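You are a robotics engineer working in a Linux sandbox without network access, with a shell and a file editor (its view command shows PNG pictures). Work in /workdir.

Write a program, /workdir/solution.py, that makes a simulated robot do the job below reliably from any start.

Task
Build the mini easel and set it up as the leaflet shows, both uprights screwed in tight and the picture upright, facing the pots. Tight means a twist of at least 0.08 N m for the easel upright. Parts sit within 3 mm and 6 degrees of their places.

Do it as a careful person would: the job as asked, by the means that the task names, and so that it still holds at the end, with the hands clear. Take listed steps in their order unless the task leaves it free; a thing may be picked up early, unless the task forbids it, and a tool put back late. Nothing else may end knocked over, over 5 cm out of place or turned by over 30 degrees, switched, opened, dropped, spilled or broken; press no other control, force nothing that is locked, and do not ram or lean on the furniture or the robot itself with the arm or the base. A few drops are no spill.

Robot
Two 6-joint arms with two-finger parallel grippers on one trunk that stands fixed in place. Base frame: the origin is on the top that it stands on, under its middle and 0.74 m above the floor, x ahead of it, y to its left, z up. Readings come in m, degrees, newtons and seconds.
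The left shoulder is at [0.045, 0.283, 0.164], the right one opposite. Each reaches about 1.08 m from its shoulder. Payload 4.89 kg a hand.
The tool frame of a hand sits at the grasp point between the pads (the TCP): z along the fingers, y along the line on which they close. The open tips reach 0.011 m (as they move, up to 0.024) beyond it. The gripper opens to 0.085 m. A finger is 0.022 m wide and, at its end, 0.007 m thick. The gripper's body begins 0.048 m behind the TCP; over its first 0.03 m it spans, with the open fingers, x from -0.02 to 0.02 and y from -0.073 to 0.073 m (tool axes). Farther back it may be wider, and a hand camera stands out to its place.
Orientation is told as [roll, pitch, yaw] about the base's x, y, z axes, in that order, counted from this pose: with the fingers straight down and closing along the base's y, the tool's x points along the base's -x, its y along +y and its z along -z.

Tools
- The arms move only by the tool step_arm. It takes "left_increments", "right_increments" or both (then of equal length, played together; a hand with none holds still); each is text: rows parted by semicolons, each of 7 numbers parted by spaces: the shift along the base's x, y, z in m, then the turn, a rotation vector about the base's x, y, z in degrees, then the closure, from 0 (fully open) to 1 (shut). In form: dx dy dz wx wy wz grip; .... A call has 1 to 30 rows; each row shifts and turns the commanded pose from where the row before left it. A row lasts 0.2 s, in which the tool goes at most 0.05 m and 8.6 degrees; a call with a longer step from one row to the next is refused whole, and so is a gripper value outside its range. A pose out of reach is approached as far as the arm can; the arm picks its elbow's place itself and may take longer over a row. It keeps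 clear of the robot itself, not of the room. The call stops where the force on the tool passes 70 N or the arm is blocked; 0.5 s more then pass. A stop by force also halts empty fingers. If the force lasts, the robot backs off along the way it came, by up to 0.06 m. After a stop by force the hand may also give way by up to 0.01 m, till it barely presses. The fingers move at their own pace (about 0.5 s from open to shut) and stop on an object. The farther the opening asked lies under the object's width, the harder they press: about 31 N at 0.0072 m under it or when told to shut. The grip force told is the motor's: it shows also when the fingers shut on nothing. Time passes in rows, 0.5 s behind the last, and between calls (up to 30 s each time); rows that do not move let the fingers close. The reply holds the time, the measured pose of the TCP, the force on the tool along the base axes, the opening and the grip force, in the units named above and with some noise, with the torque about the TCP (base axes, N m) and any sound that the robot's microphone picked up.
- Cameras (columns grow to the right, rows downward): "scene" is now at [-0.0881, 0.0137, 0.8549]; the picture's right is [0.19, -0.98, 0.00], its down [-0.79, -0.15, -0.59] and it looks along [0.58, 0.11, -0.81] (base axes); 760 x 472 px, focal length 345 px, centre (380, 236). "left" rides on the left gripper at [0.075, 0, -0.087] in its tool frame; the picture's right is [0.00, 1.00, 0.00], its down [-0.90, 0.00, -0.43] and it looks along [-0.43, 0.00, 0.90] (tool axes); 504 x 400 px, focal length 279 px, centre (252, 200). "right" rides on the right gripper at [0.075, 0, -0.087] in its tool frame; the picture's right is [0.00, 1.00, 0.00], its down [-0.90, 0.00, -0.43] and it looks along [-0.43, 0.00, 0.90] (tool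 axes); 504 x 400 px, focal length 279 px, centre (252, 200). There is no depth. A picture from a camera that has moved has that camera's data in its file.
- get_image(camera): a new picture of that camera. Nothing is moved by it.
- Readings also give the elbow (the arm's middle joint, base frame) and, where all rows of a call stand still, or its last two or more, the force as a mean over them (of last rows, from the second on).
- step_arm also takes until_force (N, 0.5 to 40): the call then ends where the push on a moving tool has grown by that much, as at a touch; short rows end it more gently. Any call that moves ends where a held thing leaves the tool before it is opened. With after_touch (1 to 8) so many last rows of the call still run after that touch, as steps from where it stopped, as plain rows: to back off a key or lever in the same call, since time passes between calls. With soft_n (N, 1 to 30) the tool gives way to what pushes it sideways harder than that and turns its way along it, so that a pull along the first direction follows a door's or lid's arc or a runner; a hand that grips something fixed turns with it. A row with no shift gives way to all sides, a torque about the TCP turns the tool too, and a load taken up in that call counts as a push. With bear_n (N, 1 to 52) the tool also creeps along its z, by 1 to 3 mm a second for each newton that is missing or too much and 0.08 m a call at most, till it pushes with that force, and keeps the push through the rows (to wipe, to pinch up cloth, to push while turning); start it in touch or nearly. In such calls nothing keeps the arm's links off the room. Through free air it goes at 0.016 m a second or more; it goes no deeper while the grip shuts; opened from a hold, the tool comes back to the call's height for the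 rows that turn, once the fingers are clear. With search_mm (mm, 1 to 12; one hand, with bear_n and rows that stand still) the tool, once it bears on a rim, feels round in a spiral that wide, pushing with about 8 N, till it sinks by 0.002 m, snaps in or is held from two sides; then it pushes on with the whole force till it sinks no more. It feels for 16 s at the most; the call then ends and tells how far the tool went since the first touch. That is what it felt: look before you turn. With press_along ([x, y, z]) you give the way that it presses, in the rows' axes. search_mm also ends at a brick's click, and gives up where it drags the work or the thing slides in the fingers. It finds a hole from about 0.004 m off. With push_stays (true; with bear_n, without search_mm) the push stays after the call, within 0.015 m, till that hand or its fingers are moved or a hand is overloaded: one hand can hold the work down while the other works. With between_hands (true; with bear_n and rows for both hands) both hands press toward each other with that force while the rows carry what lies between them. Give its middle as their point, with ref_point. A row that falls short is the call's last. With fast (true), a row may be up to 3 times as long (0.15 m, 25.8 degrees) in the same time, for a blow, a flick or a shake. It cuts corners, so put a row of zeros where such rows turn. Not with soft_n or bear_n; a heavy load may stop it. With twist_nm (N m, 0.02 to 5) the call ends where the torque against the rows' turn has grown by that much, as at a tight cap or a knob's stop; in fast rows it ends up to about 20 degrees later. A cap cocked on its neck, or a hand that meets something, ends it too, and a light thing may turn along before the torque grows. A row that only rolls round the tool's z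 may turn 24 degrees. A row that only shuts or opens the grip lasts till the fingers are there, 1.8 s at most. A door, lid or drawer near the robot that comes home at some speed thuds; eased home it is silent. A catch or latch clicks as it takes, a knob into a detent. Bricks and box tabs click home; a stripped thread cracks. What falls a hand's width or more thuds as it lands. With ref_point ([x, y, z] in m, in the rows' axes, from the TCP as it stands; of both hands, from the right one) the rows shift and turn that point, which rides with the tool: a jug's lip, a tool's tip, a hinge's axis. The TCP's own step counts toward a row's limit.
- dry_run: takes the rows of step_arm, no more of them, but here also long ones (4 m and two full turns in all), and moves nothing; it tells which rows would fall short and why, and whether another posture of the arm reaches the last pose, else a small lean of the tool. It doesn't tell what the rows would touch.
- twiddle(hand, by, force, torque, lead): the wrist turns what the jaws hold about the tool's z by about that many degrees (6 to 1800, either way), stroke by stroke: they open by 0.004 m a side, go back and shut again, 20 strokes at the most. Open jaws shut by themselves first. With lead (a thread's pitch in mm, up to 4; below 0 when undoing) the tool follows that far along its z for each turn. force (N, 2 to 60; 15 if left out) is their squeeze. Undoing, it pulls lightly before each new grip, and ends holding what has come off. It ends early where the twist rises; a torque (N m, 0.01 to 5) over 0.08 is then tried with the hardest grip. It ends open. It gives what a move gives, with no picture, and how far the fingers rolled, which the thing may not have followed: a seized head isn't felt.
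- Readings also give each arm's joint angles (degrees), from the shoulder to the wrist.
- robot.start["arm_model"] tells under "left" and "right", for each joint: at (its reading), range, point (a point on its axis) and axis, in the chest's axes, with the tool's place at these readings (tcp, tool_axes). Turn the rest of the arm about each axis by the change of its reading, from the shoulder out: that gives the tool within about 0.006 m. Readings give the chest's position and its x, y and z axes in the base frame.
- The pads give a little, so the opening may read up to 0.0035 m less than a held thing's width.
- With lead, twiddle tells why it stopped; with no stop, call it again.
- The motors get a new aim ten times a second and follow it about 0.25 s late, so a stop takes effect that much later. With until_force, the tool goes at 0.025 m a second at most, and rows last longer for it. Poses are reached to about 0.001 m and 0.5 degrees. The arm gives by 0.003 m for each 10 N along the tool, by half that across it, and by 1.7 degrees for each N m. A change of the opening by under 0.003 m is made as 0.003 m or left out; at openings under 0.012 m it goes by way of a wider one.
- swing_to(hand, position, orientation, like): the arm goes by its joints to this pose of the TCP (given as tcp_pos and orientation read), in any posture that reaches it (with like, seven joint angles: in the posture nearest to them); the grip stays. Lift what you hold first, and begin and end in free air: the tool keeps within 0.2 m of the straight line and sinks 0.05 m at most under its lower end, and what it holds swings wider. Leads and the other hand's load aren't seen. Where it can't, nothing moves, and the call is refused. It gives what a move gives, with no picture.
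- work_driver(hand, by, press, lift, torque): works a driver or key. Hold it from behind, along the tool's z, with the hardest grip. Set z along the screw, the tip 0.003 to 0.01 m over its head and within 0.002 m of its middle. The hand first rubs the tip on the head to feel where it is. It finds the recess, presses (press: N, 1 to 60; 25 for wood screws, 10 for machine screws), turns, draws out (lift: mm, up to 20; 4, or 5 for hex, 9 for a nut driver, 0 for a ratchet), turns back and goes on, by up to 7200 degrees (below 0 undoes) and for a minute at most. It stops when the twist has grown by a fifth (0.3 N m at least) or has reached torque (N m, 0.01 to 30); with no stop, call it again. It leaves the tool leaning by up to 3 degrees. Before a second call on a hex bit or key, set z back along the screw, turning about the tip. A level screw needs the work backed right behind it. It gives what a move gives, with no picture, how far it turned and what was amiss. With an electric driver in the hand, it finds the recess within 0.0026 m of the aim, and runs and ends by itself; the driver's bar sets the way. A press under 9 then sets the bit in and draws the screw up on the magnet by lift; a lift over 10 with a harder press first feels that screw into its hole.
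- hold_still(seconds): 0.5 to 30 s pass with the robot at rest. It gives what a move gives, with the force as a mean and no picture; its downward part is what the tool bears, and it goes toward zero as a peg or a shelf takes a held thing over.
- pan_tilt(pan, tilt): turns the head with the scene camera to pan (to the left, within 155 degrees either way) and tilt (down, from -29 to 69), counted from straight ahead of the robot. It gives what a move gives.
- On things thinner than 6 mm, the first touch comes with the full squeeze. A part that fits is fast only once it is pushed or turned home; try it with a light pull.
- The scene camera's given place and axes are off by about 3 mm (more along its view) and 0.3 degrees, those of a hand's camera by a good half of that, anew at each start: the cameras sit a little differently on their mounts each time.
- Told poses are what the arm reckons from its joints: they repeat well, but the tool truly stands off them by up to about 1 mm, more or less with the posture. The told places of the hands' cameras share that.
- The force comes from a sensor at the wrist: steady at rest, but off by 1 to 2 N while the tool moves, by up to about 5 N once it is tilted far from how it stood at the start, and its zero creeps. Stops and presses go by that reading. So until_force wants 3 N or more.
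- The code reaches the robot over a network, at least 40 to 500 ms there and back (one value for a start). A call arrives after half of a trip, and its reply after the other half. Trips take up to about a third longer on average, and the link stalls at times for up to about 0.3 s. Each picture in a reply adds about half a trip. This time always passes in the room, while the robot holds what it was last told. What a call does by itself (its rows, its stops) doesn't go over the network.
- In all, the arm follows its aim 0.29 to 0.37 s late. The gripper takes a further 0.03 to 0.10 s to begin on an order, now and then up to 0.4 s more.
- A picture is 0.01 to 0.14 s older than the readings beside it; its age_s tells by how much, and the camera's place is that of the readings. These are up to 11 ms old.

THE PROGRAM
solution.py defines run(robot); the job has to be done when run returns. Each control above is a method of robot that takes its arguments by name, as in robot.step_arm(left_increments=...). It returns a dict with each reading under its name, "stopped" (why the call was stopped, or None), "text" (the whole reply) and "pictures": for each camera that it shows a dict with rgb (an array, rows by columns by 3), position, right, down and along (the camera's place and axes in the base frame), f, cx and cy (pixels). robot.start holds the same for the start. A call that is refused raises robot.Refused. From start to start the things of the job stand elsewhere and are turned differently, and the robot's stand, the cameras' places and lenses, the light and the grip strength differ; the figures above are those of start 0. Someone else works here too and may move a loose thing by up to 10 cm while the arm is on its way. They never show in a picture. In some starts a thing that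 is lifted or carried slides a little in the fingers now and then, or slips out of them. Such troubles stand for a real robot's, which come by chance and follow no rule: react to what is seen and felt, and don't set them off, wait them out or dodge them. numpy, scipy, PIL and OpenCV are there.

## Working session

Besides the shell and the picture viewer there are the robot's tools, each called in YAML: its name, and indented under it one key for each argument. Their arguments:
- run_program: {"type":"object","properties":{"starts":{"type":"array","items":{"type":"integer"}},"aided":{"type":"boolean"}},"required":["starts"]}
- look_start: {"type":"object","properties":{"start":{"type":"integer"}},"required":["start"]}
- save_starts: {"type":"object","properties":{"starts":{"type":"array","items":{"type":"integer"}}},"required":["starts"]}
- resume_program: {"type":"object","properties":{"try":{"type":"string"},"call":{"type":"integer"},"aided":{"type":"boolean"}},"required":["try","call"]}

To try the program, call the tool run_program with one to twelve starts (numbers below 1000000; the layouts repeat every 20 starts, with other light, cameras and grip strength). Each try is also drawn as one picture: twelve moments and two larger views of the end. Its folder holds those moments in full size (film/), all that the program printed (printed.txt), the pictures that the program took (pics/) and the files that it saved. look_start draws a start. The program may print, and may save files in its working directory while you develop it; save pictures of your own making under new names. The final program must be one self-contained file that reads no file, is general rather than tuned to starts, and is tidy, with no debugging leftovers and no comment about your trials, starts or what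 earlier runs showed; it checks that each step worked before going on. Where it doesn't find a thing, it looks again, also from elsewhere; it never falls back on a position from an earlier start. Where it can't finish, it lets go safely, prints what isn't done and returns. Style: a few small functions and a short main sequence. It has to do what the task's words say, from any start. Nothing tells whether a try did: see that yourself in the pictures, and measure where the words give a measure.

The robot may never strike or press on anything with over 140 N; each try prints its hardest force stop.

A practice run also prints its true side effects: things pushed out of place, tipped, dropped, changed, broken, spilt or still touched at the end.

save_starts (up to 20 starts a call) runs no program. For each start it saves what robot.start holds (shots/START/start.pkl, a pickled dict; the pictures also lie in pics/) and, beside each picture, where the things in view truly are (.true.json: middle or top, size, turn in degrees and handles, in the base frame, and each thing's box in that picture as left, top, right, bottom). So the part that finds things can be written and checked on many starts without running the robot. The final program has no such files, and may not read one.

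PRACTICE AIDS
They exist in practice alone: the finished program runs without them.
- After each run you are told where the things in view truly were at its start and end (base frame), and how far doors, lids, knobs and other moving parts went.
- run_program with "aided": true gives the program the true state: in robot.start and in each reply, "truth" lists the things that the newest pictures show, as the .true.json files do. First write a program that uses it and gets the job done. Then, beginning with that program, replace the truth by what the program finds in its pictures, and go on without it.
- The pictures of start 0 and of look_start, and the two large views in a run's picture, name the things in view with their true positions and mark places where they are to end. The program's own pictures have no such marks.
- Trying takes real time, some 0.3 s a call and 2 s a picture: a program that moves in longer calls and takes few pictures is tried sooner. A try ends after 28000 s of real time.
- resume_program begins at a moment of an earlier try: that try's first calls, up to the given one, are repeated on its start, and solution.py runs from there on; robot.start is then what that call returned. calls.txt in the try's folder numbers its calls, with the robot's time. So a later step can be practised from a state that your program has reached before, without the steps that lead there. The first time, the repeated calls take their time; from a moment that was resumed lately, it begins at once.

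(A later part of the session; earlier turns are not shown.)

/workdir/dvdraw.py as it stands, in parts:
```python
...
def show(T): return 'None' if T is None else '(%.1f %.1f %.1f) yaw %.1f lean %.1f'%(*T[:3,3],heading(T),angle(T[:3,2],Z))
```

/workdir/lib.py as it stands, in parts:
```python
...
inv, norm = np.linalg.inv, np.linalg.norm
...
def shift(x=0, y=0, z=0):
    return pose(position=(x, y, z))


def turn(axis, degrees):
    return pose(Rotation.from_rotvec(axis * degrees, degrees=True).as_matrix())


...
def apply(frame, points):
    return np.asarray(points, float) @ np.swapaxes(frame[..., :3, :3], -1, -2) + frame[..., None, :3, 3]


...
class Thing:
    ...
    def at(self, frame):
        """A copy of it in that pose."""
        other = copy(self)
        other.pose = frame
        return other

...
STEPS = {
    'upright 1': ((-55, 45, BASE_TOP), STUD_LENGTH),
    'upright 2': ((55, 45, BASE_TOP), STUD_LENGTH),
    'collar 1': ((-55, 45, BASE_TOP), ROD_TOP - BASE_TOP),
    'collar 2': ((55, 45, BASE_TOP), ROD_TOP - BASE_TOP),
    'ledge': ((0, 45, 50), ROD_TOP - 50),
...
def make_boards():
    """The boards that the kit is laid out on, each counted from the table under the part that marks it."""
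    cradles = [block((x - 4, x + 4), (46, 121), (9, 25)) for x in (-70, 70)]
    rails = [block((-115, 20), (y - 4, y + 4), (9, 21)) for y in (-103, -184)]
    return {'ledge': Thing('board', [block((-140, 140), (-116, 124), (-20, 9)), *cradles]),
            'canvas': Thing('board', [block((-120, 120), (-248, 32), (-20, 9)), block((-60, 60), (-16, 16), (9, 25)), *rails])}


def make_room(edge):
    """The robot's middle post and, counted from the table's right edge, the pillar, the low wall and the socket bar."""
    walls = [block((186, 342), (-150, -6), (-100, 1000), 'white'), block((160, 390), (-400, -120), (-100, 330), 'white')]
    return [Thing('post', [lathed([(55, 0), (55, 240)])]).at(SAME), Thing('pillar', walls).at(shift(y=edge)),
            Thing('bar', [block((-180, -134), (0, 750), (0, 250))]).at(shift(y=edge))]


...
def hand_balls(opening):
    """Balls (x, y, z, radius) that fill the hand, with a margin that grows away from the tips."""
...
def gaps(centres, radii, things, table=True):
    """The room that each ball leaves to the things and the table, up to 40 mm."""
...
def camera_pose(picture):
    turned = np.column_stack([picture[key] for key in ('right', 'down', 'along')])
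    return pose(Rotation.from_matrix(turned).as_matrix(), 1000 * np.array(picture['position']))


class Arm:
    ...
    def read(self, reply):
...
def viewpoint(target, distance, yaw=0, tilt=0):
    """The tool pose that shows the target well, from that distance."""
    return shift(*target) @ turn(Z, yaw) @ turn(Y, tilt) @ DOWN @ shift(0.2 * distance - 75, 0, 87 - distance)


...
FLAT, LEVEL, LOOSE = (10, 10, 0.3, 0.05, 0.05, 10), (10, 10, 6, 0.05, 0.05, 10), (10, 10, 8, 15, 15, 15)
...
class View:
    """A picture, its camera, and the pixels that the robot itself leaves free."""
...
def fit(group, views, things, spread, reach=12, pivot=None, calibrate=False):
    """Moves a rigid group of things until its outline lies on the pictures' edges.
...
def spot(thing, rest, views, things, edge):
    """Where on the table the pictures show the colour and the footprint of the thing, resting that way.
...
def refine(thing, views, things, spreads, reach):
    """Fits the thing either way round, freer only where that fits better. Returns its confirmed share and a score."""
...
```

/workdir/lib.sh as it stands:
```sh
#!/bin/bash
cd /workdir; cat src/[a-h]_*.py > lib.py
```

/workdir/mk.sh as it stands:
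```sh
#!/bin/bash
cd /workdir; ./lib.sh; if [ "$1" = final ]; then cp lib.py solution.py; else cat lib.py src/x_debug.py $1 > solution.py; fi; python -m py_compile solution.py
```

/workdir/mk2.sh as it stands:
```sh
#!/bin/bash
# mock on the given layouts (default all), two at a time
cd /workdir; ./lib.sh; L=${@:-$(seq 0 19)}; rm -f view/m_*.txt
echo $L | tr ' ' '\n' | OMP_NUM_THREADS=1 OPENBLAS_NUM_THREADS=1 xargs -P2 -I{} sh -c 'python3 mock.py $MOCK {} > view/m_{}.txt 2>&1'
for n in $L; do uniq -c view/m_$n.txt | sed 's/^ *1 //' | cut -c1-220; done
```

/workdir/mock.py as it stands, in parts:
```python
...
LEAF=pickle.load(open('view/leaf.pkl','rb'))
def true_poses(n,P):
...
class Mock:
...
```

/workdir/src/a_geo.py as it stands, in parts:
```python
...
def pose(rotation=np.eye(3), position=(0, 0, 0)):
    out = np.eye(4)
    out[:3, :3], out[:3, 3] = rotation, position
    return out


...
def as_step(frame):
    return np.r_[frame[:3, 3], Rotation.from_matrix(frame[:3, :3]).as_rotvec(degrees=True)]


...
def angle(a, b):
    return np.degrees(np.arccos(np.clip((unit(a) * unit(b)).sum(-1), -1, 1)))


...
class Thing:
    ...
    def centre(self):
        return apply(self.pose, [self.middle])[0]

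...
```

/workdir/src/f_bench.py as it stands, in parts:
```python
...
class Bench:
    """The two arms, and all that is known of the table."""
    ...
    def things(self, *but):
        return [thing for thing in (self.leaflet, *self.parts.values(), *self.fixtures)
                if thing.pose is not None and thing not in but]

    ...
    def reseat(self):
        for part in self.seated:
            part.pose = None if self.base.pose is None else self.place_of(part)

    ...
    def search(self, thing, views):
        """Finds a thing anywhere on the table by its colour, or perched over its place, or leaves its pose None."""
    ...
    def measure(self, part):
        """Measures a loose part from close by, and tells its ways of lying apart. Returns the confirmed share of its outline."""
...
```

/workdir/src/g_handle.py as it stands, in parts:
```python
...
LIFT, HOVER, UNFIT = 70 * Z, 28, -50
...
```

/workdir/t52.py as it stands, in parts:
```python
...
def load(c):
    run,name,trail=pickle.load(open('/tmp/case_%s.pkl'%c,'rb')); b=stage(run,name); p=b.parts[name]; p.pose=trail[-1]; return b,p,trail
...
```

```bash
cd /workdir; ./lib.sh; cat > t62.py <<'E'
import json,cv2
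from lib import *
r='runs/032_start323/pics/'; out=[]
board=make_boards()['canvas'].at(shift(407,240,0)@turn(Z,90))
for k in ('347_left','349_left','353_left','369_left','385_left','417_left'):
    j=json.load(open(r+k+'.json')); im=cv2.imread(r+k+'.png'); im=cv2.resize(im,None,fx=1.2,fy=1.2)
    cam=camera_pose(j); K=np.array([[j['f'],0,j['cx']],[0,j['f'],j['cy']],[0,0,1]])
    for s in board.solids[1:]:
        P=apply(inv(cam),apply(board.pose,s.corners))@K.T
        if (P[:,2]>10).all(): cv2.polylines(im,[cv2.convexHull((1.2*P[:,:2]/P[:,2:]).astype(np.int32))],True,(0,255,0),1)
    out.append(im)
cv2.imwrite('view/a.png',np.vstack([np.hstack(out[:3]),np.hstack(out[3:])]))
E
python3 t62.py; sed -n 325,345p runs/032_start323/calls.txt | tr '\n' ';'
```

```text
325 1125.7 s step_arm;326 1126.3 s get_image;327 1128.3 s step_arm;328 1132.1 s step_arm;329 1133.3 s step_arm;330 1135.8 s step_arm;331 1141.3 s step_arm;332 1141.8 s get_image;333 1142.5 s get_image;334 1143.2 s get_image;335 1147.5 s step_arm;336 1147.9 s get_image;337 1151.8 s step_arm;338 1152.3 s get_image;339 1156.6 s step_arm;340 1157.1 s get_image;341 1167.5 s step_arm;342 1168.0 s get_image;343 1170.0 s step_arm;344 1173.6 s step_arm;345 1174.9 s step_arm;
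```

View /workdir/view/a.png

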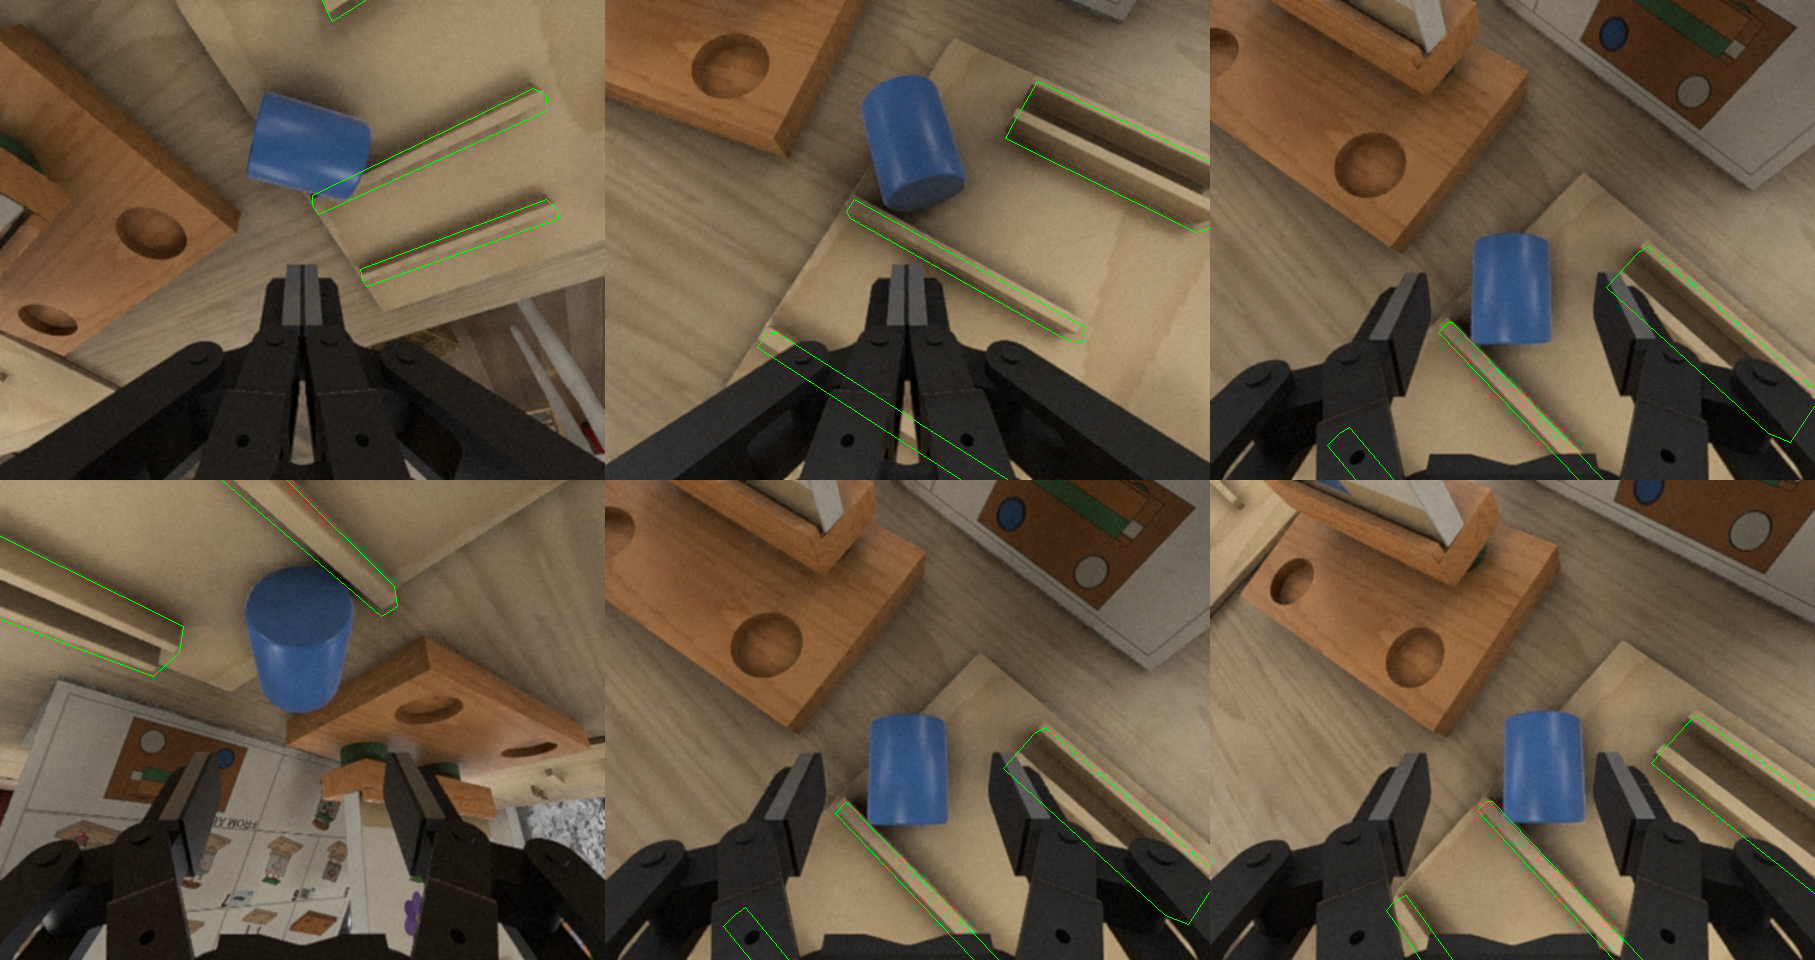

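```bash
cd /workdir; cat > t63.py <<'E'
from st import *
import json
r='runs/032_start323/pics/'; b=Bench(mock.Mock(3)); T=mock.true_poses(3,b.parts)
b.edge=mock.LEAF[3][1]; b.fixtures=make_room(b.edge); b.leaflet.pose=shift(215)@turn(Z,90)
b.fixtures.append(make_boards()['canvas'].at(shift(407,240,0)@turn(Z,90)))
b.base.pose=shift(447,-59,0)@turn(Z,99); b.seated=[b.parts[k] for k in list(STEPS)[:8]]; b.reseat(); b.parts['tub'].pose=shift(569,329,9)
for a in b.arms: a.pose=a.home=viewpoint((480,a.side*330,0),470,0,12)
arm=b.arms[0]
def V(k,tone=None):
    j=json.load(open(r+k+'.json')); j['rgb']=cv2.imread(r+k+'.png')[...,::-1]; arm.pose=camera_pose(j)@inv(arm.eye); arm.opening=0
    return View(j,b.arms,arm,tone)
tone=V('005_left' if os.path.exists(r+'005_left.png') else '343_left').tone
views=[V(k,tone) for k in ('347_left','349_left','351_left')]; p=b.parts['beaker']; b.search(p,views); b.look=lambda *a:views; print(b.measure(p),show(p.pose),p.centre())
for k in ('353_left','369_left','385_left','401_left','417_left'):
    V(k,tone); tool=shift(*-LIFT)@arm.pose; arm.pose=arm.home
    print(k,apply(inv(p.pose),[tool[:3,3]]).round(),'tilt %.0f'%angle(tool[:3,2],p.pose[:3,2]),[round(float(gaps(apply(tool,hand_balls(w)[:,:3]),hand_balls(w)[:,3],b.things(p)).min()),1) for w in (62,54,49,44)])
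E
sed -i '1a import os' t63.py; python3 t63.py
```

```text
Traceback (most recent call last):
  File "/workdir/t63.py", line 14, in <module>
    views=[V(k,tone) for k in ('347_left','349_left','351_left')]; p=b.parts['beaker']; b.search(p,views); b.look=lambda *a:views; print(b.measure(p),show(p.pose),p.centre())
                                                                                                                                         ~~~~~~~~~^^^
  File "/workdir/lib.py", line 1035, in measure
    views, things, centre = self.look(self.arm_for(part), part, 3), self.things(), part.centre()
                                      ~~~~~~~~~~~~^^^^^^
  File "/workdir/lib.py", line 909, in arm_for
    return self.arms[int(thing.centre()[1] < 0)]
                         ~~~~~~~~~~~~^^
  File "/workdir/lib.py", line 191, in centre
    return apply(self.pose, [self.middle])[0]
           ~~~~~^^^^^^^^^^^^^^^^^^^^^^^^^^
  File "/workdir/lib.py", line 90, in apply
    return np.asarray(points, float) @ np.swapaxes(frame[..., :3, :3], -1, -2) + frame[..., None, :3, 3]
                                                   ~~~~~^^^^^^^^^^^^^
TypeError: 'NoneType' object is not subscriptable
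```

```bash
cd /workdir; python3 - <<'E'
s=open('t63.py').read()
s=s.replace("b.search(p,views);","print(tone,[v.free.mean() for v in views],[ (show(f),m) for rest in p.lies for f,m in spot(p,rest,views,b.things(p),b.edge)][:4]); b.search(p,views);")
open('t63.py','w').write(s)
E
python3 t63.py 2>&1 | head -3; grep -n "def view_of" -A12 ov.py; python3 -c "
import json;print(json.load(open('/workdir/runs/032_start323/pics/347_left.json')))"
```

```text
[ 0.16 -0.26] [np.float64(0.7230208333333333), np.float64(0.7230208333333333), np.float64(0.7230208333333333)] [('(467.5 137.5 5.0) yaw 0.0 lean 0.0', np.float32(0.6325595)), ('(449.2 122.0 27.0) yaw 40.9 lean 90.0', np.float32(0.6777682)), ('(467.5 137.5 60.0) yaw 0.0 lean 180.0', np.float32(0.6325595)), ('(470.0 140.0 26.0) yaw 0.0 lean 0.0', np.float32(0.4945408))]
Traceback (most recent call last):
  File "/workdir/t63.py", line 14, in <module>
9:def view_of(r,key,views,mounts,cover=False):
10-    d=views[key]; arms=[FakeArm('left'),FakeArm('right')]
11-    for a,t,o,m in zip(arms,d['tools'],d['openings'],mounts): a.pose,a.opening,a.mount=t,o,m
12-    arm={'left':arms[0],'right':arms[1]}.get(key.split('_')[1])
13-    files=[f for f in sorted(glob.glob(r+'/pics/*.png'),key=lambda f:int(f.split('/')[-1].split('_')[0])) if not f.split('/')[-1].startswith('000_')]
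14-    files=files[len(files)-len(views):]; f=files[list(views).index(key)]; assert f.endswith(key.split('_')[1]+'.png'),(f,key)
15-    v=View(pic(f),arms,arm,d['tone']); v.key=r.split('start')[1]+' '+key; v.info=d; return v
16-def crop(view,things,th,size=300):
17-    px=view.project(apply(th.pose,th.corners))[0].clip(0,view.free.shape[::-1]); c=(px.min(0)+px.max(0))/2; h=(px.max(0)-px.min(0)).max()/2+25
18-    sc=max(1,min(8,round(size/h)))
19-    im=draw(view,things,sc,True,True,[th]); im=np.pad(im,((1500,1500),(1500,1500),(0,0))); x,y=(c*sc+1500).astype(int); k=int(h*sc)
20-    im=cv2.resize(im[y-k:y+k,x-k:x+k],(2*size,2*size),interpolation=cv2.INTER_AREA); cv2.putText(im,view.key+' '+th.name,(5,18),0,0.6,(0,255,255),1); return im
21-if __name__=='__main__':
{'position': [0.3973, 0.18, 0.1976], 'right': [0.4967, 0.8679, -0.0009], 'down': [0.6609, -0.3776, 0.6487], 'along': [0.5626, -0.3227, -0.7611], 'f': 279.1, 'cx': 252.0, 'cy': 200.0, 'age_s': 0.101}
```

```bash
cd /workdir; python3 - <<'E'
s=open('t63.py').read()
i=s.index('print(tone'); j=s.index('b.look=')
s=s[:i]+"\nfor rest in p.lies:\n  for p.pose,m in spot(p,rest,views,b.things(p),b.edge): print('%.2f'%m,show(p.pose),'%.2f %.2f'%refine(p,views,b.things(),[LEVEL,LOOSE],13),show(p.pose))\np.pose=shift(449,122,27)@turn(Z,41)@turn(Y,90); "+s[j:]
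open('t63.py','w').write(s)
E
python3 t63.py 2>&1 | tail -22
```

```text
0.63 (467.5 137.5 5.0) yaw 0.0 lean 0.0 0.30 0.44 (465.2 136.1 -0.4) yaw -0.1 lean 0.0
0.68 (449.2 122.0 27.0) yaw 40.9 lean 90.0 0.50 1.27 (489.4 159.7 24.6) yaw -129.5 lean 86.2
0.63 (467.5 137.5 60.0) yaw 0.0 lean 180.0 0.36 1.05 (464.4 135.9 55.0) yaw -0.2 lean 180.0
0.49 (470.0 140.0 26.0) yaw 0.0 lean 0.0 0.17 0.26 (468.4 134.8 26.2) yaw 0.2 lean 0.0
0.56 (449.2 122.0 48.0) yaw 40.9 lean 90.0 0.58 1.38 (488.4 159.2 32.1) yaw 47.3 lean 90.0
0.49 (470.0 140.0 81.0) yaw 0.0 lean 180.0 0.30 0.87 (474.4 142.9 65.5) yaw 1.3 lean 165.5
Traceback (most recent call last):
  File "/workdir/t63.py", line 17, in <module>
    p.pose=shift(449,122,27)@turn(Z,41)@turn(Y,90); b.look=lambda *a:views; print(b.measure(p),show(p.pose),p.centre())
                                                                                  ~~~~~~~~~^^^
  File "/workdir/lib.py", line 1049, in measure
    raise Trouble('the %s is not where it was' % part.name)
lib.Trouble: the beaker is not where it was
```

```bash
cd /workdir; python3 - <<'E'
s=open('t63.py').read()
i=s.index('for rest in p.lies:'); j=s.index("for k in ('353")
s=s[:i]+"p.pose=shift(488.4,159.2,32.1)@turn(Z,221)@turn(Y,90)\nfor k in range(3): print(fit([p],views,b.things(),LOOSE,4,calibrate=True),show(p.pose),as_step(arm.mount).round(1))\n"+s[j:]
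open('t63.py','w').write(s)
E
python3 t63.py 2>&1 | tail -9
```

```text
(np.float64(0.9875), np.float64(1.3208333333333333)) (489.5 160.3 29.8) yaw -19.0 lean 90.5 [ 0.5  2.   1.5 -0.1  0.   0. ]
(np.float64(0.9833333333333333), np.float64(1.3166666666666667)) (489.5 160.3 29.8) yaw -26.6 lean 90.5 [ 0.5  2.   1.5 -0.1  0.   0. ]
(np.float64(0.9833333333333333), np.float64(1.3166666666666667)) (489.5 160.4 29.8) yaw -29.7 lean 90.5 [ 0.5  2.   1.5 -0.1  0.   0. ]
353_left [[-7. -1.  9.]] tilt 49 [-0.7, 2.0, 1.6, 1.3]
369_left [[-7.  2.  9.]] tilt 49 [1.1, -0.1, 1.0, 0.2]
385_left [[-7.  0.  9.]] tilt 49 [0.3, 1.4, 0.9, 0.6]
401_left [[-7.  2.  9.]] tilt 49 [0.8, -0.1, 0.9, 0.1]
417_left [[-7. -3.  8.]] tilt 49 [-3.5, -3.8, -3.9, -3.8]
```

```bash
cd /workdir; ./mk2.sh 2>&1 | grep -v "^==" | sort | uniq -c; ./mk.sh final; diff solution.py runs/032_start320/solution.py; mkdir -p old/v033; cp src/*.py old/v033/; cp runs/032_start320/solution.py old/solution_run032.py
```

```text
     20 The easel is built.
      1 install: the left arm has no free way
31,34d30
< class Missing(Trouble):
<     """A thing is not seen from any side."""
< 
< 
1011c1007
<                 raise Missing('the %s is nowhere to be seen' % thing.name)
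---
>                 raise Trouble('the %s is nowhere to be seen' % thing.name)
1309,1312d1304
<     def brink(tool):
<         """How near to the table's far edge the part is held."""
<         return max(0, (tool @ arm.hold)[0, 3] - 570) / 150
< 
1315c1307
<         bench.reach(arm, sorted(aside, key=lambda tool: blur(tool) + brink(tool)))
---
>         bench.reach(arm, sorted(aside, key=blur))
1469c1461
<     trouble, vain_searches = None, 0
---
>     trouble = None
1482,1484d1473
<             vain_searches += isinstance(trouble, Missing)
<             if vain_searches == 3:
<                 break
```

run_program:
  starts: [332,333,334,335,336,337,338,339,340,341,342,343]

```text
start 332: the program ran to its end; ended at 1172 s after 375 calls; force stops 0; side effects: none; picture: runs/033_start332/film.png
truly, at the start (base frame, m): easel base middle [0.454, -0.053, 0.013], turned 91.0 degrees; spacer collar middle [0.636, -0.237, 0.021], turned -92.0 degrees; spacer collar middle [0.485, -0.504, 0.012], turned 156.0 degrees; canvas ledge middle [0.515, -0.327, 0.035], turned 180.0 degrees; posy study canvas middle [0.388, 0.248, 0.074], turned 90.0 degrees; canvas clamp middle [0.532, 0.163, 0.023], turned 0.0 degrees; arched crest rail middle [0.531, 0.247, 0.037], turned -180.0 degrees; rinsing beaker middle [0.5, 0.334, 0.037], turned -75.0 degrees; paint tub middle [0.634, 0.328, 0.032], turned 42.0 degrees; easel upright middle [0.515, -0.442, 0.025], turned 90.0 degrees; easel upright middle [0.515, -0.394, 0.025], turned 90.0 degrees; canvas rest board middle [0.496, 0.249, 0.013], turned 90.0 degrees; upright rest board middle [0.515, -0.34, 0.013], turned 90.0 degrees; mini easel leaflet middle [0.191, -0.064, 0.133], turned 84.0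 degrees
truly, at the end (base frame, m): easel base middle [0.451, -0.05, 0.013], turned 91.0 degrees; spacer collar middle [0.406, 0.004, 0.038], turned -51.0 degrees; spacer collar middle [0.407, -0.105, 0.038], turned -142.0 degrees; canvas ledge middle [0.416, -0.051, 0.066], turned 91.0 degrees; posy study canvas middle [0.426, -0.051, 0.137], turned 90.0 degrees; canvas clamp middle [0.418, -0.05, 0.204], turned 91.0 degrees; arched crest rail middle [0.406, -0.051, 0.252], turned 90.0 degrees; rinsing beaker middle [0.491, -0.126, 0.044], turned 137.0 degrees; paint tub middle [0.49, 0.024, 0.039], turned -88.0 degrees; easel upright middle [0.407, -0.106, 0.134], turned 107.0 degrees; easel upright middle [0.406, 0.004, 0.134], turned 124.0 degrees; canvas rest board middle [0.496, 0.249, 0.013], turned 90.0 degrees; upright rest board middle [0.515, -0.34, 0.013], turned 90.0 degrees; mini easel leaflet middle [0.191, -0.063, 0.133], turned 85.0 degrees
install: the collar 2 slipped out of the fingers
The easel is built.

start 333: the program ran to its end; ended at 1212 s after 394 calls; force stops 0; side effects: none; picture: runs/033_start333/film.png
truly, at the start (base frame, m): easel base middle [0.452, 0.034, 0.013], turned -99.0 degrees; spacer collar middle [0.621, 0.019, 0.012], turned 158.0 degrees; spacer collar middle [0.386, -0.208, 0.021], turned 76.0 degrees; canvas ledge middle [0.523, -0.283, 0.035], turned -169.0 degrees; posy study canvas middle [0.383, 0.313, 0.074], turned 94.0 degrees; canvas clamp middle [0.516, 0.505, 0.009], turned -77.0 degrees; arched crest rail middle [0.526, 0.32, 0.037], turned -176.0 degrees; rinsing beaker middle [0.447, 0.385, 0.037], turned -89.0 degrees; paint tub middle [0.592, 0.096, 0.023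], turned -120.0 degrees; easel upright middle [0.546, -0.395, 0.025], turned 101.0 degrees; easel upright middle [0.537, -0.348, 0.025], turned 101.0 degrees; canvas rest board middle [0.491, 0.321, 0.013], turned 94.0 degrees; upright rest board middle [0.526, -0.296, 0.013], turned 101.0 degrees; mini easel leaflet middle [0.209, -0.061, 0.133], turned 98.0 degrees
truly, at the end (base frame, m): easel base middle [0.456, 0.035, 0.013], turned -98.0 degrees; spacer collar middle [0.493, -0.026, 0.038], turned -177.0 degrees; canvas ledge middle [0.492, 0.029, 0.066], turned -98.0 degrees; posy study canvas middle [0.481, 0.031, 0.137], turned -98.0 degrees; canvas clamp middle [0.488, 0.031, 0.204], turned -98.0 degrees; arched crest rail middle [0.499, 0.028, 0.252], turned 82.0 degrees; rinsing beaker middle [0.426, 0.114, 0.044], turned 174.0 degrees; paint tub middle [0.406, -0.034, 0.039], turned 34.0 degrees; easel upright middle [0.508, 0.083, 0.134], turned 125.0 degrees; easel upright middle [0.492, -0.026, 0.134], turned 109.0 degrees; upright rest board middle [0.526, -0.296, 0.013], turned 101.0 degrees; canvas rest board middle [0.491, 0.321, 0.013], turned 94.0 degrees
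install: the crest slipped out of the fingers
The easel is built.

start 334: the program ran to its end; ended at 1341 s after 422 calls; force stops 0; side effects: none; picture: runs/033_start334/film.png
truly, at the start (base frame, m): easel base middle [0.453, -0.05, 0.013], turned -87.0 degrees; spacer collar middle [0.53, -0.511, 0.012], turned -86.0 degrees; spacer collar middle [0.64, -0.141, 0.012], turned 104.0 degrees; canvas ledge middle [0.515, -0.327, 0.035], turned 180.0 degrees; posy study canvas middle [0.389, 0.213, 0.074], turned 95.0 degrees; canvas clamp middle [0.599, -0.001, 0.006], turned 71.0 degrees; arched crest rail middle [0.531, 0.223, 0.037], turned -175.0 degrees; rinsing beaker middle [0.469, 0.301, 0.037], turned 95.0 degrees; paint tub middle [0.654, 0.404, 0.023], turned 4.0 degrees; easel upright middle [0.515, -0.442, 0.025], turned 90.0 degrees; easel upright middle [0.515, -0.394, 0.025], turned 90.0 degrees; canvas rest board middle [0.496, 0.223, 0.013], turned 95.0 degrees; upright rest board middle [0.515, -0.34, 0.013], turned 90.0 degrees; mini easel leaflet middle [0.199, -0.043, 0.133], turned 88.0 degrees
truly, at the end (base frame, m): easel base middle [0.458, -0.047, 0.013], turned -86.0 degrees; spacer collar middle [0.498, 0.012, 0.038], turned -154.0 degrees; canvas ledge middle [0.493, -0.044, 0.066], turned -86.0 degrees; posy study canvas middle [0.484, -0.046, 0.137], turned -86.0 degrees; canvas clamp middle [0.491, -0.044, 0.204], turned -86.0 degrees; arched crest rail middle [0.502, -0.044, 0.252], turned 94.0 degrees; rinsing beaker middle [0.412, 0.024, 0.044], turned 132.0 degrees; paint tub middle [0.423, -0.125, 0.039], turned -37.0 degrees; easel upright middle [0.498, 0.011, 0.134], turned 123.0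 degrees; easel upright middle [0.507, -0.099, 0.134], turned 107.0 degrees; upright rest board middle [0.515, -0.34, 0.013], turned 90.0 degrees; canvas rest board middle [0.496, 0.223, 0.013], turned 95.0 degrees
install: the collar 1 slipped out of the fingers
install: the canvas slipped out of the fingers
install: the canvas slipped out of the fingers
The easel is built.

start 335: the program ran to its end; ended at 1181 s after 351 calls; force stops 0; side effects: none; picture: runs/033_start335/film.png
truly, at the start (base frame, m): easel base middle [0.454, 0.06, 0.013], turned -86.0 degrees; spacer collar middle [0.592, 0.035, 0.012], turned 118.0 degrees; spacer collar middle [0.378, -0.146, 0.021], turned -172.0 degrees; canvas ledge middle [0.456, -0.227, 0.035], turned 174.0 degrees; posy study canvas middle [0.353, 0.335, 0.074], turned 91.0 degrees; canvas clamp middle [0.497, 0.251, 0.023], turned 1.0 degrees; arched crest rail middle [0.496, 0.334, 0.037], turned -179.0 degrees; rinsing beaker middle [0.407, 0.411, 0.037], turned 100.0 degrees; paint tub middle [0.573, 0.521, 0.023], turned -164.0 degrees; easel upright middle [0.445, -0.341, 0.025], turned 84.0 degrees; easel upright middle [0.449, -0.293, 0.025], turned 84.0 degrees; upright rest board middle [0.454, -0.24, 0.013], turned 84.0 degrees; canvas rest board middle [0.461, 0.337, 0.013], turned 91.0 degrees; mini easel leaflet middle [0.17, 0.077, 0.133], turned 92.0 degrees
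truly, at the end (base frame, m): easel base middle [0.452, 0.063, 0.013], turned -88.0 degrees; spacer collar middle [0.496, 0.12, 0.038], turned 97.0 degrees; spacer collar middle [0.498, 0.009, 0.038], turned 41.0 degrees; canvas ledge middle [0.487, 0.063, 0.066], turned -88.0 degrees; posy study canvas middle [0.478, 0.062, 0.137], turned -88.0 degrees; canvas clamp middle [0.485, 0.063, 0.204], turned -88.0 degrees; arched crest rail middle [0.496, 0.063, 0.252], turned 92.0 degrees; rinsing beaker middle [0.41, 0.136, 0.044], turned 56.0 degrees; paint tub middle [0.414, -0.014, 0.039], turned -162.0 degrees; easel upright middle [0.495, 0.119, 0.134], turned 108.0 degrees; easel upright middle [0.499, 0.009, 0.134], turned 122.0 degrees; mini easel leaflet middle [0.167, 0.077, 0.133], turned 92.0 degrees; upright rest board middle [0.454, -0.24, 0.013], turned 84.0 degrees
The easel is built.

start 336: the program ran to its end; ended at 1217 s after 369 calls; force stops 0; side effects: none; picture: runs/033_start336/film.png
truly, at the start (base frame, m): easel base middle [0.492, 0.041, 0.013], turned 89.0 degrees; spacer collar middle [0.633, -0.036, 0.012], turned -95.0 degrees; spacer collar middle [0.397, -0.127, 0.021], turned -133.0 degrees; canvas ledge middle [0.488, -0.227, 0.035], turned -177.0 degrees; posy study canvas middle [0.377, 0.326, 0.074], turned 95.0 degrees; canvas clamp middle [0.653, 0.178, 0.01], turned 98.0 degrees; arched crest rail middle [0.52, 0.336, 0.037], turned -175.0 degrees; rinsing beaker middle [0.513, 0.429, 0.037], turned -152.0 degrees; paint tub middle [0.591, 0.514, 0.022], turned -178.0 degrees; easel upright middle [0.495, -0.341, 0.025], turned 93.0 degrees; easel upright middle [0.492, -0.293, 0.025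], turned 93.0 degrees; canvas rest board middle [0.484, 0.336, 0.013], turned 95.0 degrees; upright rest board middle [0.489, -0.24, 0.013], turned 93.0 degrees; mini easel leaflet middle [0.191, 0.096, 0.133], turned 85.0 degrees
truly, at the end (base frame, m): easel base middle [0.488, 0.041, 0.013], turned 88.0 degrees; spacer collar middle [0.441, -0.013, 0.038], turned -68.0 degrees; spacer collar middle [0.445, 0.097, 0.038], turned 173.0 degrees; canvas ledge middle [0.451, 0.042, 0.066], turned 88.0 degrees; posy study canvas middle [0.462, 0.042, 0.137], turned 88.0 degrees; canvas clamp middle [0.455, 0.042, 0.204], turned 88.0 degrees; arched crest rail middle [0.443, 0.043, 0.252], turned 88.0 degrees; rinsing beaker middle [0.524, -0.036, 0.044], turned 42.0 degrees; paint tub middle [0.531, 0.115, 0.039], turned -50.0 degrees; easel upright middle [0.441, -0.012, 0.134], turned 118.0 degrees; easel upright middle [0.445, 0.098, 0.134], turned 121.0 degrees; canvas rest board middle [0.484, 0.336, 0.013], turned 95.0 degrees; upright rest board middle [0.489, -0.24, 0.013], turned 93.0 degrees
install: the tub slipped out of the fingers
The easel is built.

start 337: the program ran to its end; ended at 1342 s after 442 calls; force stops 0; side effects: none; picture: runs/033_start337/film.png
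truly, at the start (base frame, m): easel base middle [0.488, 0.014, 0.013], turned 89.0 degrees; spacer collar middle [0.634, -0.098, 0.012], turned -63.0 degrees; spacer collar middle [0.502, -0.471, 0.012], turned 105.0 degrees; canvas ledge middle [0.515, -0.277, 0.035], turned 180.0 degrees; posy study canvas middle [0.389, 0.294, 0.074], turned 84.0 degrees; canvas clamp middle [0.644, 0.16, 0.011], turned -110.0 degrees; arched crest rail middle [0.531, 0.277, 0.037], turned 174.0 degrees; rinsing beaker middle [0.51, 0.358, 0.037], turned 8.0 degrees; paint tub middle [0.589, 0.417, 0.027], turned -159.0 degrees; easel upright middle [0.515, -0.392, 0.025], turned 90.0 degrees; easel upright middle [0.515, -0.344, 0.025], turned 90.0 degrees; canvas rest board middle [0.497, 0.283, 0.013], turned 84.0 degrees; upright rest board middle [0.515, -0.29, 0.013], turned 90.0 degrees
truly, at the end (base frame, m): easel base middle [0.483, 0.015, 0.013], turned 87.0 degrees; spacer collar middle [0.441, 0.072, 0.038], turned -56.0 degrees; spacer collar middle [0.435, -0.038, 0.038], turned 95.0 degrees; canvas ledge middle [0.447, 0.017, 0.066], turned 86.0 degrees; posy study canvas middle [0.456, 0.016, 0.137], turned 87.0 degrees; canvas clamp middle [0.45, 0.017, 0.204], turned 87.0 degrees; arched crest rail middle [0.439, 0.017, 0.252], turned 87.0 degrees; rinsing beaker middle [0.52, -0.062, 0.044], turned -157.0 degrees; paint tub middle [0.526, 0.088, 0.039], turned 54.0 degrees; easel upright middle [0.435, -0.037, 0.134], turned 115.0 degrees; easel upright middle [0.441, 0.073, 0.134], turned 118.0 degrees; upright rest board middle [0.515, -0.29, 0.013], turned 90.0 degrees; canvas rest board middle [0.497, 0.283, 0.013], turned 84.0 degrees
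install: the ledge slipped out of the fingers
install: no grasp of the clamp has room
install: the clamp slipped out of the fingers
The easel is built.

start 338: the program ran to its end; ended at 1220 s after 384 calls; force stops 0; side effects: none; picture: runs/033_start338/film.png
truly, at the start (base frame, m): easel base middle [0.475, -0.111, 0.013], turned 33.0 degrees; spacer collar middle [0.676, -0.157, 0.012], turned -144.0 degrees; spacer collar middle [0.364, -0.288, 0.021], turned 43.0 degrees; canvas ledge middle [0.493, -0.376, 0.035], turned -179.0 degrees; posy study canvas middle [0.42, 0.193, 0.074], turned 91.0 degrees; canvas clamp middle [0.644, 0.08, 0.016], turned -163.0 degrees; arched crest rail middle [0.563, 0.192, 0.037], turned -179.0 degrees; rinsing beaker middle [0.477, 0.262, 0.037], turned 74.0 degrees; paint tub middle [0.456, 0.409, 0.023], turned 20.0 degrees; easel upright middle [0.495, -0.491, 0.025], turned 91.0 degrees; easel upright middle [0.495, -0.443, 0.025], turned 91.0 degrees; upright rest board middle [0.493, -0.389, 0.013], turned 91.0 degrees; canvas rest board middle [0.528, 0.194, 0.013], turned 91.0 degrees; mini easel leaflet middle [0.215, -0.094, 0.133], turned 92.0 degrees
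truly, at the end (base frame, m): easel base middle [0.468, -0.103, 0.013], turned 29.0 degrees; spacer collar middle [0.399, -0.091, 0.038], turned -159.0 degrees; spacer collar middle [0.495, -0.038, 0.038], turned -7.0 degrees; canvas ledge middle [0.451, -0.072, 0.066], turned 28.0 degrees; posy study canvas middle [0.456, -0.08, 0.137], turned 29.0 degrees; canvas clamp middle [0.453, -0.074, 0.204], turned 29.0 degrees; arched crest rail middle [0.447, -0.064, 0.252], turned -151.0 degrees; rinsing beaker middle [0.422, -0.175, 0.044], turned 176.0 degrees; paint tub middle [0.554, -0.102, 0.039], turned 126.0 degrees; easel upright middle [0.398, -0.09, 0.134], turned 100.0 degrees; easel upright middle [0.495, -0.038, 0.134], turned 117.0 degrees; upright rest board middle [0.494, -0.389, 0.013], turned 91.0 degrees; canvas rest board middle [0.528, 0.194, 0.013], turned 91.0 degrees
install: the ledge cannot be built in as it is held
install: the ledge slipped out of the fingers
The easel is built.

start 339: the program ran to its end; ended at 1171 s after 367 calls; force stops 0; side effects: none; picture: runs/033_start339/film.png
truly, at the start (base frame, m): easel base middle [0.503, 0.079, 0.013], turned 92.0 degrees; spacer collar middle [0.657, -0.059, 0.012], turned -138.0 degrees; spacer collar middle [0.377, -0.027, 0.012], turned 59.0 degrees; canvas ledge middle [0.53, -0.233, 0.035], turned 177.0 degrees; posy study canvas middle [0.391, 0.344, 0.074], turned 90.0 degrees; canvas clamp middle [0.534, 0.258, 0.023], turned 0.0 degrees; arched crest rail middle [0.534, 0.342, 0.037], turned -180.0 degrees; rinsing beaker middle [0.478, 0.425, 0.037], turned 90.0 degrees; paint tub middle [0.638, 0.137, 0.023], turned 38.0 degrees; easel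 upright middle [0.524, -0.347, 0.025], turned 87.0 degrees; easel upright middle [0.527, -0.299, 0.025], turned 87.0 degrees; upright rest board middle [0.529, -0.246, 0.013], turned 87.0 degrees; canvas rest board middle [0.499, 0.345, 0.013], turned 90.0 degrees; mini easel leaflet middle [0.213, 0.053, 0.133], turned 91.0 degrees
truly, at the end (base frame, m): easel base middle [0.501, 0.079, 0.013], turned 91.0 degrees; spacer collar middle [0.457, 0.024, 0.038], turned -102.0 degrees; spacer collar middle [0.455, 0.133, 0.038], turned 145.0 degrees; canvas ledge middle [0.465, 0.079, 0.066], turned 91.0 degrees; posy study canvas middle [0.475, 0.078, 0.137], turned 91.0 degrees; canvas clamp middle [0.467, 0.078, 0.204], turned 91.0 degrees; arched crest rail middle [0.456, 0.078, 0.252], turned 91.0 degrees; rinsing beaker middle [0.541, 0.004, 0.044], turned -76.0 degrees; paint tub middle [0.539, 0.154, 0.039], turned -55.0 degrees; easel upright middle [0.457, 0.023, 0.134], turned 126.0 degrees; easel upright middle [0.455, 0.133, 0.134], turned 140.0 degrees; canvas rest board middle [0.499, 0.345, 0.013], turned 90.0 degrees; upright rest board middle [0.529, -0.246, 0.013], turned 87.0 degrees
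The easel is built.

start 340: the program ran to its end; ended at 1094 s after 353 calls; force stops 0; side effects: none; picture: runs/033_start340/film.png
truly, at the start (base frame, m): easel base middle [0.508, 0.068, 0.013], turned -1.0 degrees; spacer collar middle [0.568, -0.069, 0.018], turned 71.0 degrees; spacer collar middle [0.506, -0.41, 0.012], turned 162.0 degrees; canvas ledge middle [0.506, -0.183, 0.035], turned 177.0 degrees; posy study canvas middle [0.432, 0.369, 0.074], turned 96.0 degrees; canvas clamp middle [0.606, 0.249, 0.015], turned -1.0 degrees; arched crest rail middle [0.574, 0.381, 0.037], turned -174.0 degrees; rinsing beaker middle [0.51, 0.458, 0.037], turned 96.0 degrees; paint tub middle [0.319, 0.494, 0.023], turned -36.0 degrees; easel upright middle [0.5, -0.297, 0.025], turned 87.0 degrees; easel upright middle [0.503, -0.249, 0.025], turned 87.0 degrees; mini easel leaflet middle [0.202, 0.144, 0.133], turned 96.0 degrees; upright rest board middle [0.505, -0.196, 0.013], turned 87.0 degrees; canvas rest board middle [0.539, 0.381, 0.013], turned 96.0 degrees
truly, at the end (base frame, m): easel base middle [0.511, 0.075, 0.013], turned 0.0 degrees; spacer collar middle [0.567, 0.12, 0.038], turned 62.0 degrees; spacer collar middle [0.457, 0.12, 0.038], turned 69.0 degrees; canvas ledge middle [0.511, 0.111, 0.066], turned 0.0 degrees; posy study canvas middle [0.512, 0.101, 0.137], turned 0.0 degrees; canvas clamp middle [0.512, 0.109, 0.204], turned 0.0 degrees; arched crest rail middle [0.512, 0.12, 0.252], turned 180.0 degrees; rinsing beaker middle [0.437, 0.036, 0.044], turned 114.0 degrees; paint tub middle [0.586, 0.034, 0.039], turned 174.0 degrees; easel upright middle [0.456, 0.12, 0.134], turned 136.0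 degrees; easel upright middle [0.566, 0.12, 0.134], turned 132.0 degrees; upright rest board middle [0.505, -0.196, 0.013], turned 87.0 degrees; canvas rest board middle [0.539, 0.381, 0.013], turned 96.0 degrees; mini easel leaflet middle [0.198, 0.139, 0.133], turned 96.0 degrees
The easel is built.

start 341: the program ran to its end; ended at 1665 s after 475 calls; force stops 0; side effects: none; picture: runs/033_start341/film.png
truly, at the start (base frame, m): easel base middle [0.507, -0.022, 0.013], turned 88.0 degrees; spacer collar middle [0.58, -0.237, 0.021], turned 103.0 degrees; spacer collar middle [0.494, -0.23, 0.021], turned -144.0 degrees; canvas ledge middle [0.484, -0.332, 0.035], turned -177.0 degrees; posy study canvas middle [0.407, 0.24, 0.074], turned 90.0 degrees; canvas clamp middle [0.389, 0.055, 0.009], turned -90.0 degrees; arched crest rail middle [0.55, 0.237, 0.037], turned 180.0 degrees; rinsing beaker middle [0.495, 0.32, 0.037], turned 90.0 degrees; paint tub middle [0.483, 0.405, 0.023], turned -168.0 degrees; easel upright middle [0.491, -0.446, 0.025], turned 93.0 degrees; easel upright middle [0.488, -0.398, 0.025], turned 93.0 degrees; upright rest board middle [0.485, -0.345, 0.013], turned 93.0 degrees; canvas rest board middle [0.515, 0.24, 0.013], turned 90.0 degrees; mini easel leaflet middle [0.201, -0.096, 0.133], turned 97.0 degrees
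truly, at the end (base frame, m): easel base middle [0.501, -0.022, 0.013], turned 87.0 degrees; spacer collar middle [0.453, -0.075, 0.038], turned 50.0 degrees; spacer collar middle [0.459, 0.035, 0.038], turned 124.0 degrees; canvas ledge middle [0.465, -0.02, 0.066], turned 87.0 degrees; posy study canvas middle [0.475, -0.02, 0.137], turned 87.0 degrees; canvas clamp middle [0.389, 0.055, 0.009], turned -90.0 degrees; arched crest rail middle [0.55, 0.237, 0.037], turned 180.0 degrees; rinsing beaker middle [0.495, 0.32, 0.037], turned 90.0 degrees; paint tub middle [0.483, 0.405, 0.023], turned -168.0 degrees; easel upright middle [0.453, -0.075, 0.134], turned 112.0 degrees; easel upright middle [0.458, 0.035, 0.134], turned 116.0 degrees; upright rest board middle [0.485, -0.344, 0.013], turned 93.0 degrees; canvas rest board middle [0.515, 0.24, 0.013], turned 90.0 degrees
install: the fingers missed the clamp
install: the fingers missed the clamp
install: the fingers missed the clamp
install: the fingers missed the clamp
install: the fingers missed the clamp
install: the fingers missed the clamp
install: the fingers missed the clamp
install: the fingers missed the clamp
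install: the fingers missed the clamp
install: the fingers missed the clamp
install: the fingers missed the clamp
install: the fingers missed the clamp
install: the fingers missed the clamp
install: the fingers missed the clamp
Gave up, because the fingers missed the clamp. Not in place: clamp, crest, beaker, tub.

start 342: the program ran to its end; ended at 1854 s after 683 calls; force stops 0; side effects: none; picture: runs/033_start342/film.png
truly, at the start (base frame, m): easel base middle [0.512, -0.012, 0.013], turned 100.0 degrees; spacer collar middle [0.444, -0.495, 0.012], turned 30.0 degrees; spacer collar middle [0.374, -0.109, 0.012], turned 96.0 degrees; canvas ledge middle [0.511, -0.277, 0.035], turned -179.0 degrees; posy study canvas middle [0.403, 0.279, 0.074], turned 96.0 degrees; canvas clamp middle [0.554, 0.207, 0.023], turned 6.0 degrees; arched crest rail middle [0.546, 0.29, 0.037], turned -174.0 degrees; rinsing beaker middle [0.483, 0.367, 0.037], turned 96.0 degrees; paint tub middle [0.659, 0.366, 0.029], turned -132.0 degrees; easel upright middle [0.513, -0.391, 0.025], turned 91.0 degrees; easel upright middle [0.512, -0.343, 0.025], turned 91.0 degrees; upright rest board middle [0.511, -0.29, 0.013], turned 91.0 degrees; canvas rest board middle [0.511, 0.289, 0.013], turned 96.0 degrees; mini easel leaflet middle [0.191, -0.06, 0.133], turned 98.0 degrees
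truly, at the end (base frame, m): easel base middle [0.427, 0.092, 0.018], turned 34.0 degrees; spacer collar middle [0.356, 0.098, 0.043], turned -62.0 degrees; spacer collar middle [0.536, -0.021, 0.012], turned 97.0 degrees; canvas ledge middle [0.511, -0.277, 0.035], turned -179.0 degrees; posy study canvas middle [0.405, 0.279, 0.074], turned 96.0 degrees; canvas clamp middle [0.572, 0.222, 0.023], turned -10.0 degrees; arched crest rail middle [0.547, 0.292, 0.037], turned -174.0 degrees; rinsing beaker middle [0.484, 0.369, 0.037], turned 96.0 degrees; paint tub middle [0.661, 0.368, 0.028], turned -134.0 degrees; easel upright middle [0.355, 0.094, 0.138], turned 54.0 degrees; easel upright middle [0.446, 0.156, 0.141], turned 53.0 degrees; upright rest board middle [0.511, -0.29, 0.013], turned 91.0 degrees; canvas rest board middle [0.513, 0.292, 0.013], turned 96.0 degrees
install: the easel is not where it was
install: the collar 2 does not go home
install: the easel is not where it was
install: the easel is not where it was
install: the easel is not where it was
install: the easel is not where it was
install: the easel is not where it was
install: the collar 2 does not go home
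install: the collar 2 does not go home
install: the easel is not where it was
install: the easel is not where it was
install: the easel is not where it was
install: the easel is not where it was
install: the easel is not where it was
Gave up, because the easel is not where it was. Not in place: collar 2, ledge, canvas, clamp, crest, beaker, tub.

start 343: the program ran to its end; ended at 1191 s after 363 calls; force stops 0; side effects: none; picture: runs/033_start343/film.png
truly, at the start (base frame, m): easel base middle [0.449, -0.059, 0.013], turned 99.0 degrees; spacer collar middle [0.599, -0.145, 0.012], turned -151.0 degrees; spacer collar middle [0.417, -0.23, 0.021], turned 166.0 degrees; canvas ledge middle [0.515, -0.327, 0.035], turned 180.0 degrees; posy study canvas middle [0.407, 0.24, 0.074], turned 90.0 degrees; canvas clamp middle [0.657, 0.048, 0.009], turned 81.0 degrees; arched crest rail middle [0.55, 0.237, 0.037], turned 180.0 degrees; rinsing beaker middle [0.466, 0.304, 0.037], turned 63.0 degrees; paint tub middle [0.569, 0.329, 0.032], turned 96.0 degrees; easel upright middle [0.515, -0.442, 0.025], turned 90.0 degrees; easel upright middle [0.515, -0.394, 0.025], turned 90.0 degrees; canvas rest board middle [0.515, 0.24, 0.013], turned 90.0 degrees; upright rest board middle [0.515, -0.34, 0.013], turned 90.0 degrees; mini easel leaflet middle [0.215, -0.05, 0.133], turned 90.0 degrees
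truly, at the end (base frame, m): easel base middle [0.448, -0.058, 0.013], turned 99.0 degrees; spacer collar middle [0.413, -0.12, 0.038], turned -88.0 degrees; spacer collar middle [0.395, -0.011, 0.038], turned -171.0 degrees; canvas ledge middle [0.412, -0.065, 0.066], turned 99.0 degrees; posy study canvas middle [0.422, -0.062, 0.137], turned 99.0 degrees; canvas clamp middle [0.415, -0.064, 0.204], turned 99.0 degrees; arched crest rail middle [0.404, -0.066, 0.252], turned 99.0 degrees; rinsing beaker middle [0.498, -0.126, 0.044], turned -76.0 degrees; paint tub middle [0.475, 0.021, 0.039], turned -30.0 degrees; easel upright middle [0.412, -0.12, 0.134], turned 105.0 degrees; easel upright middle [0.394, -0.011, 0.134], turned 119.0 degrees; upright rest board middle [0.515, -0.34, 0.013], turned 90.0 degrees; canvas rest board middle [0.515, 0.24, 0.013], turned 90.0 degrees
The easel is built.
```

```bash
cd /workdir; for s in 341 342; do ls runs/033_start$s/pics | grep png | sed 's/.png//' | sort -n | awk -F_ -v s=$s '(s==341 && $1>=255 && $1<=340) || (s==342 && $1>=130 && $1<=330)' | tr '\n' ' '; echo; echo; done; ls runs/033_start342/film
```

```text
255_left 258_left 264_left 266_left 275_left 278_left 280_left 282_left 284_left 287_left 293_left 294_right 295_scene 297_left 299_left 301_left 304_left 310_left 311_right 312_scene 314_left 316_left 318_left 321_left 327_left 328_right 329_scene 331_left 333_left 335_left 338_left 

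131_left 150_left 152_left 155_right 159_right 161_right 164_right 171_right 173_right 183_right 185_right 187_right 190_right 192_right 196_left 204_left 206_left 207_right 208_scene 210_left 212_left 218_left 220_left 227_left 229_left 235_left 237_left 243_left 245_left 252_left 254_left 260_left 262_left 268_left 271_left 277_left 278_right 279_scene 286_left 288_left 290_left 294_left 301_left 303_left 309_left 312_left 318_left 320_left 326_left 328_left 

00_0s.png
01_46s.png
02_108s.png
03_185s.png
04_394s.png
05_685s.png
06_917s.png
07_1120s.png
08_1316s.png
09_1598s.png
10_1730s.png
11_1854s.png
```

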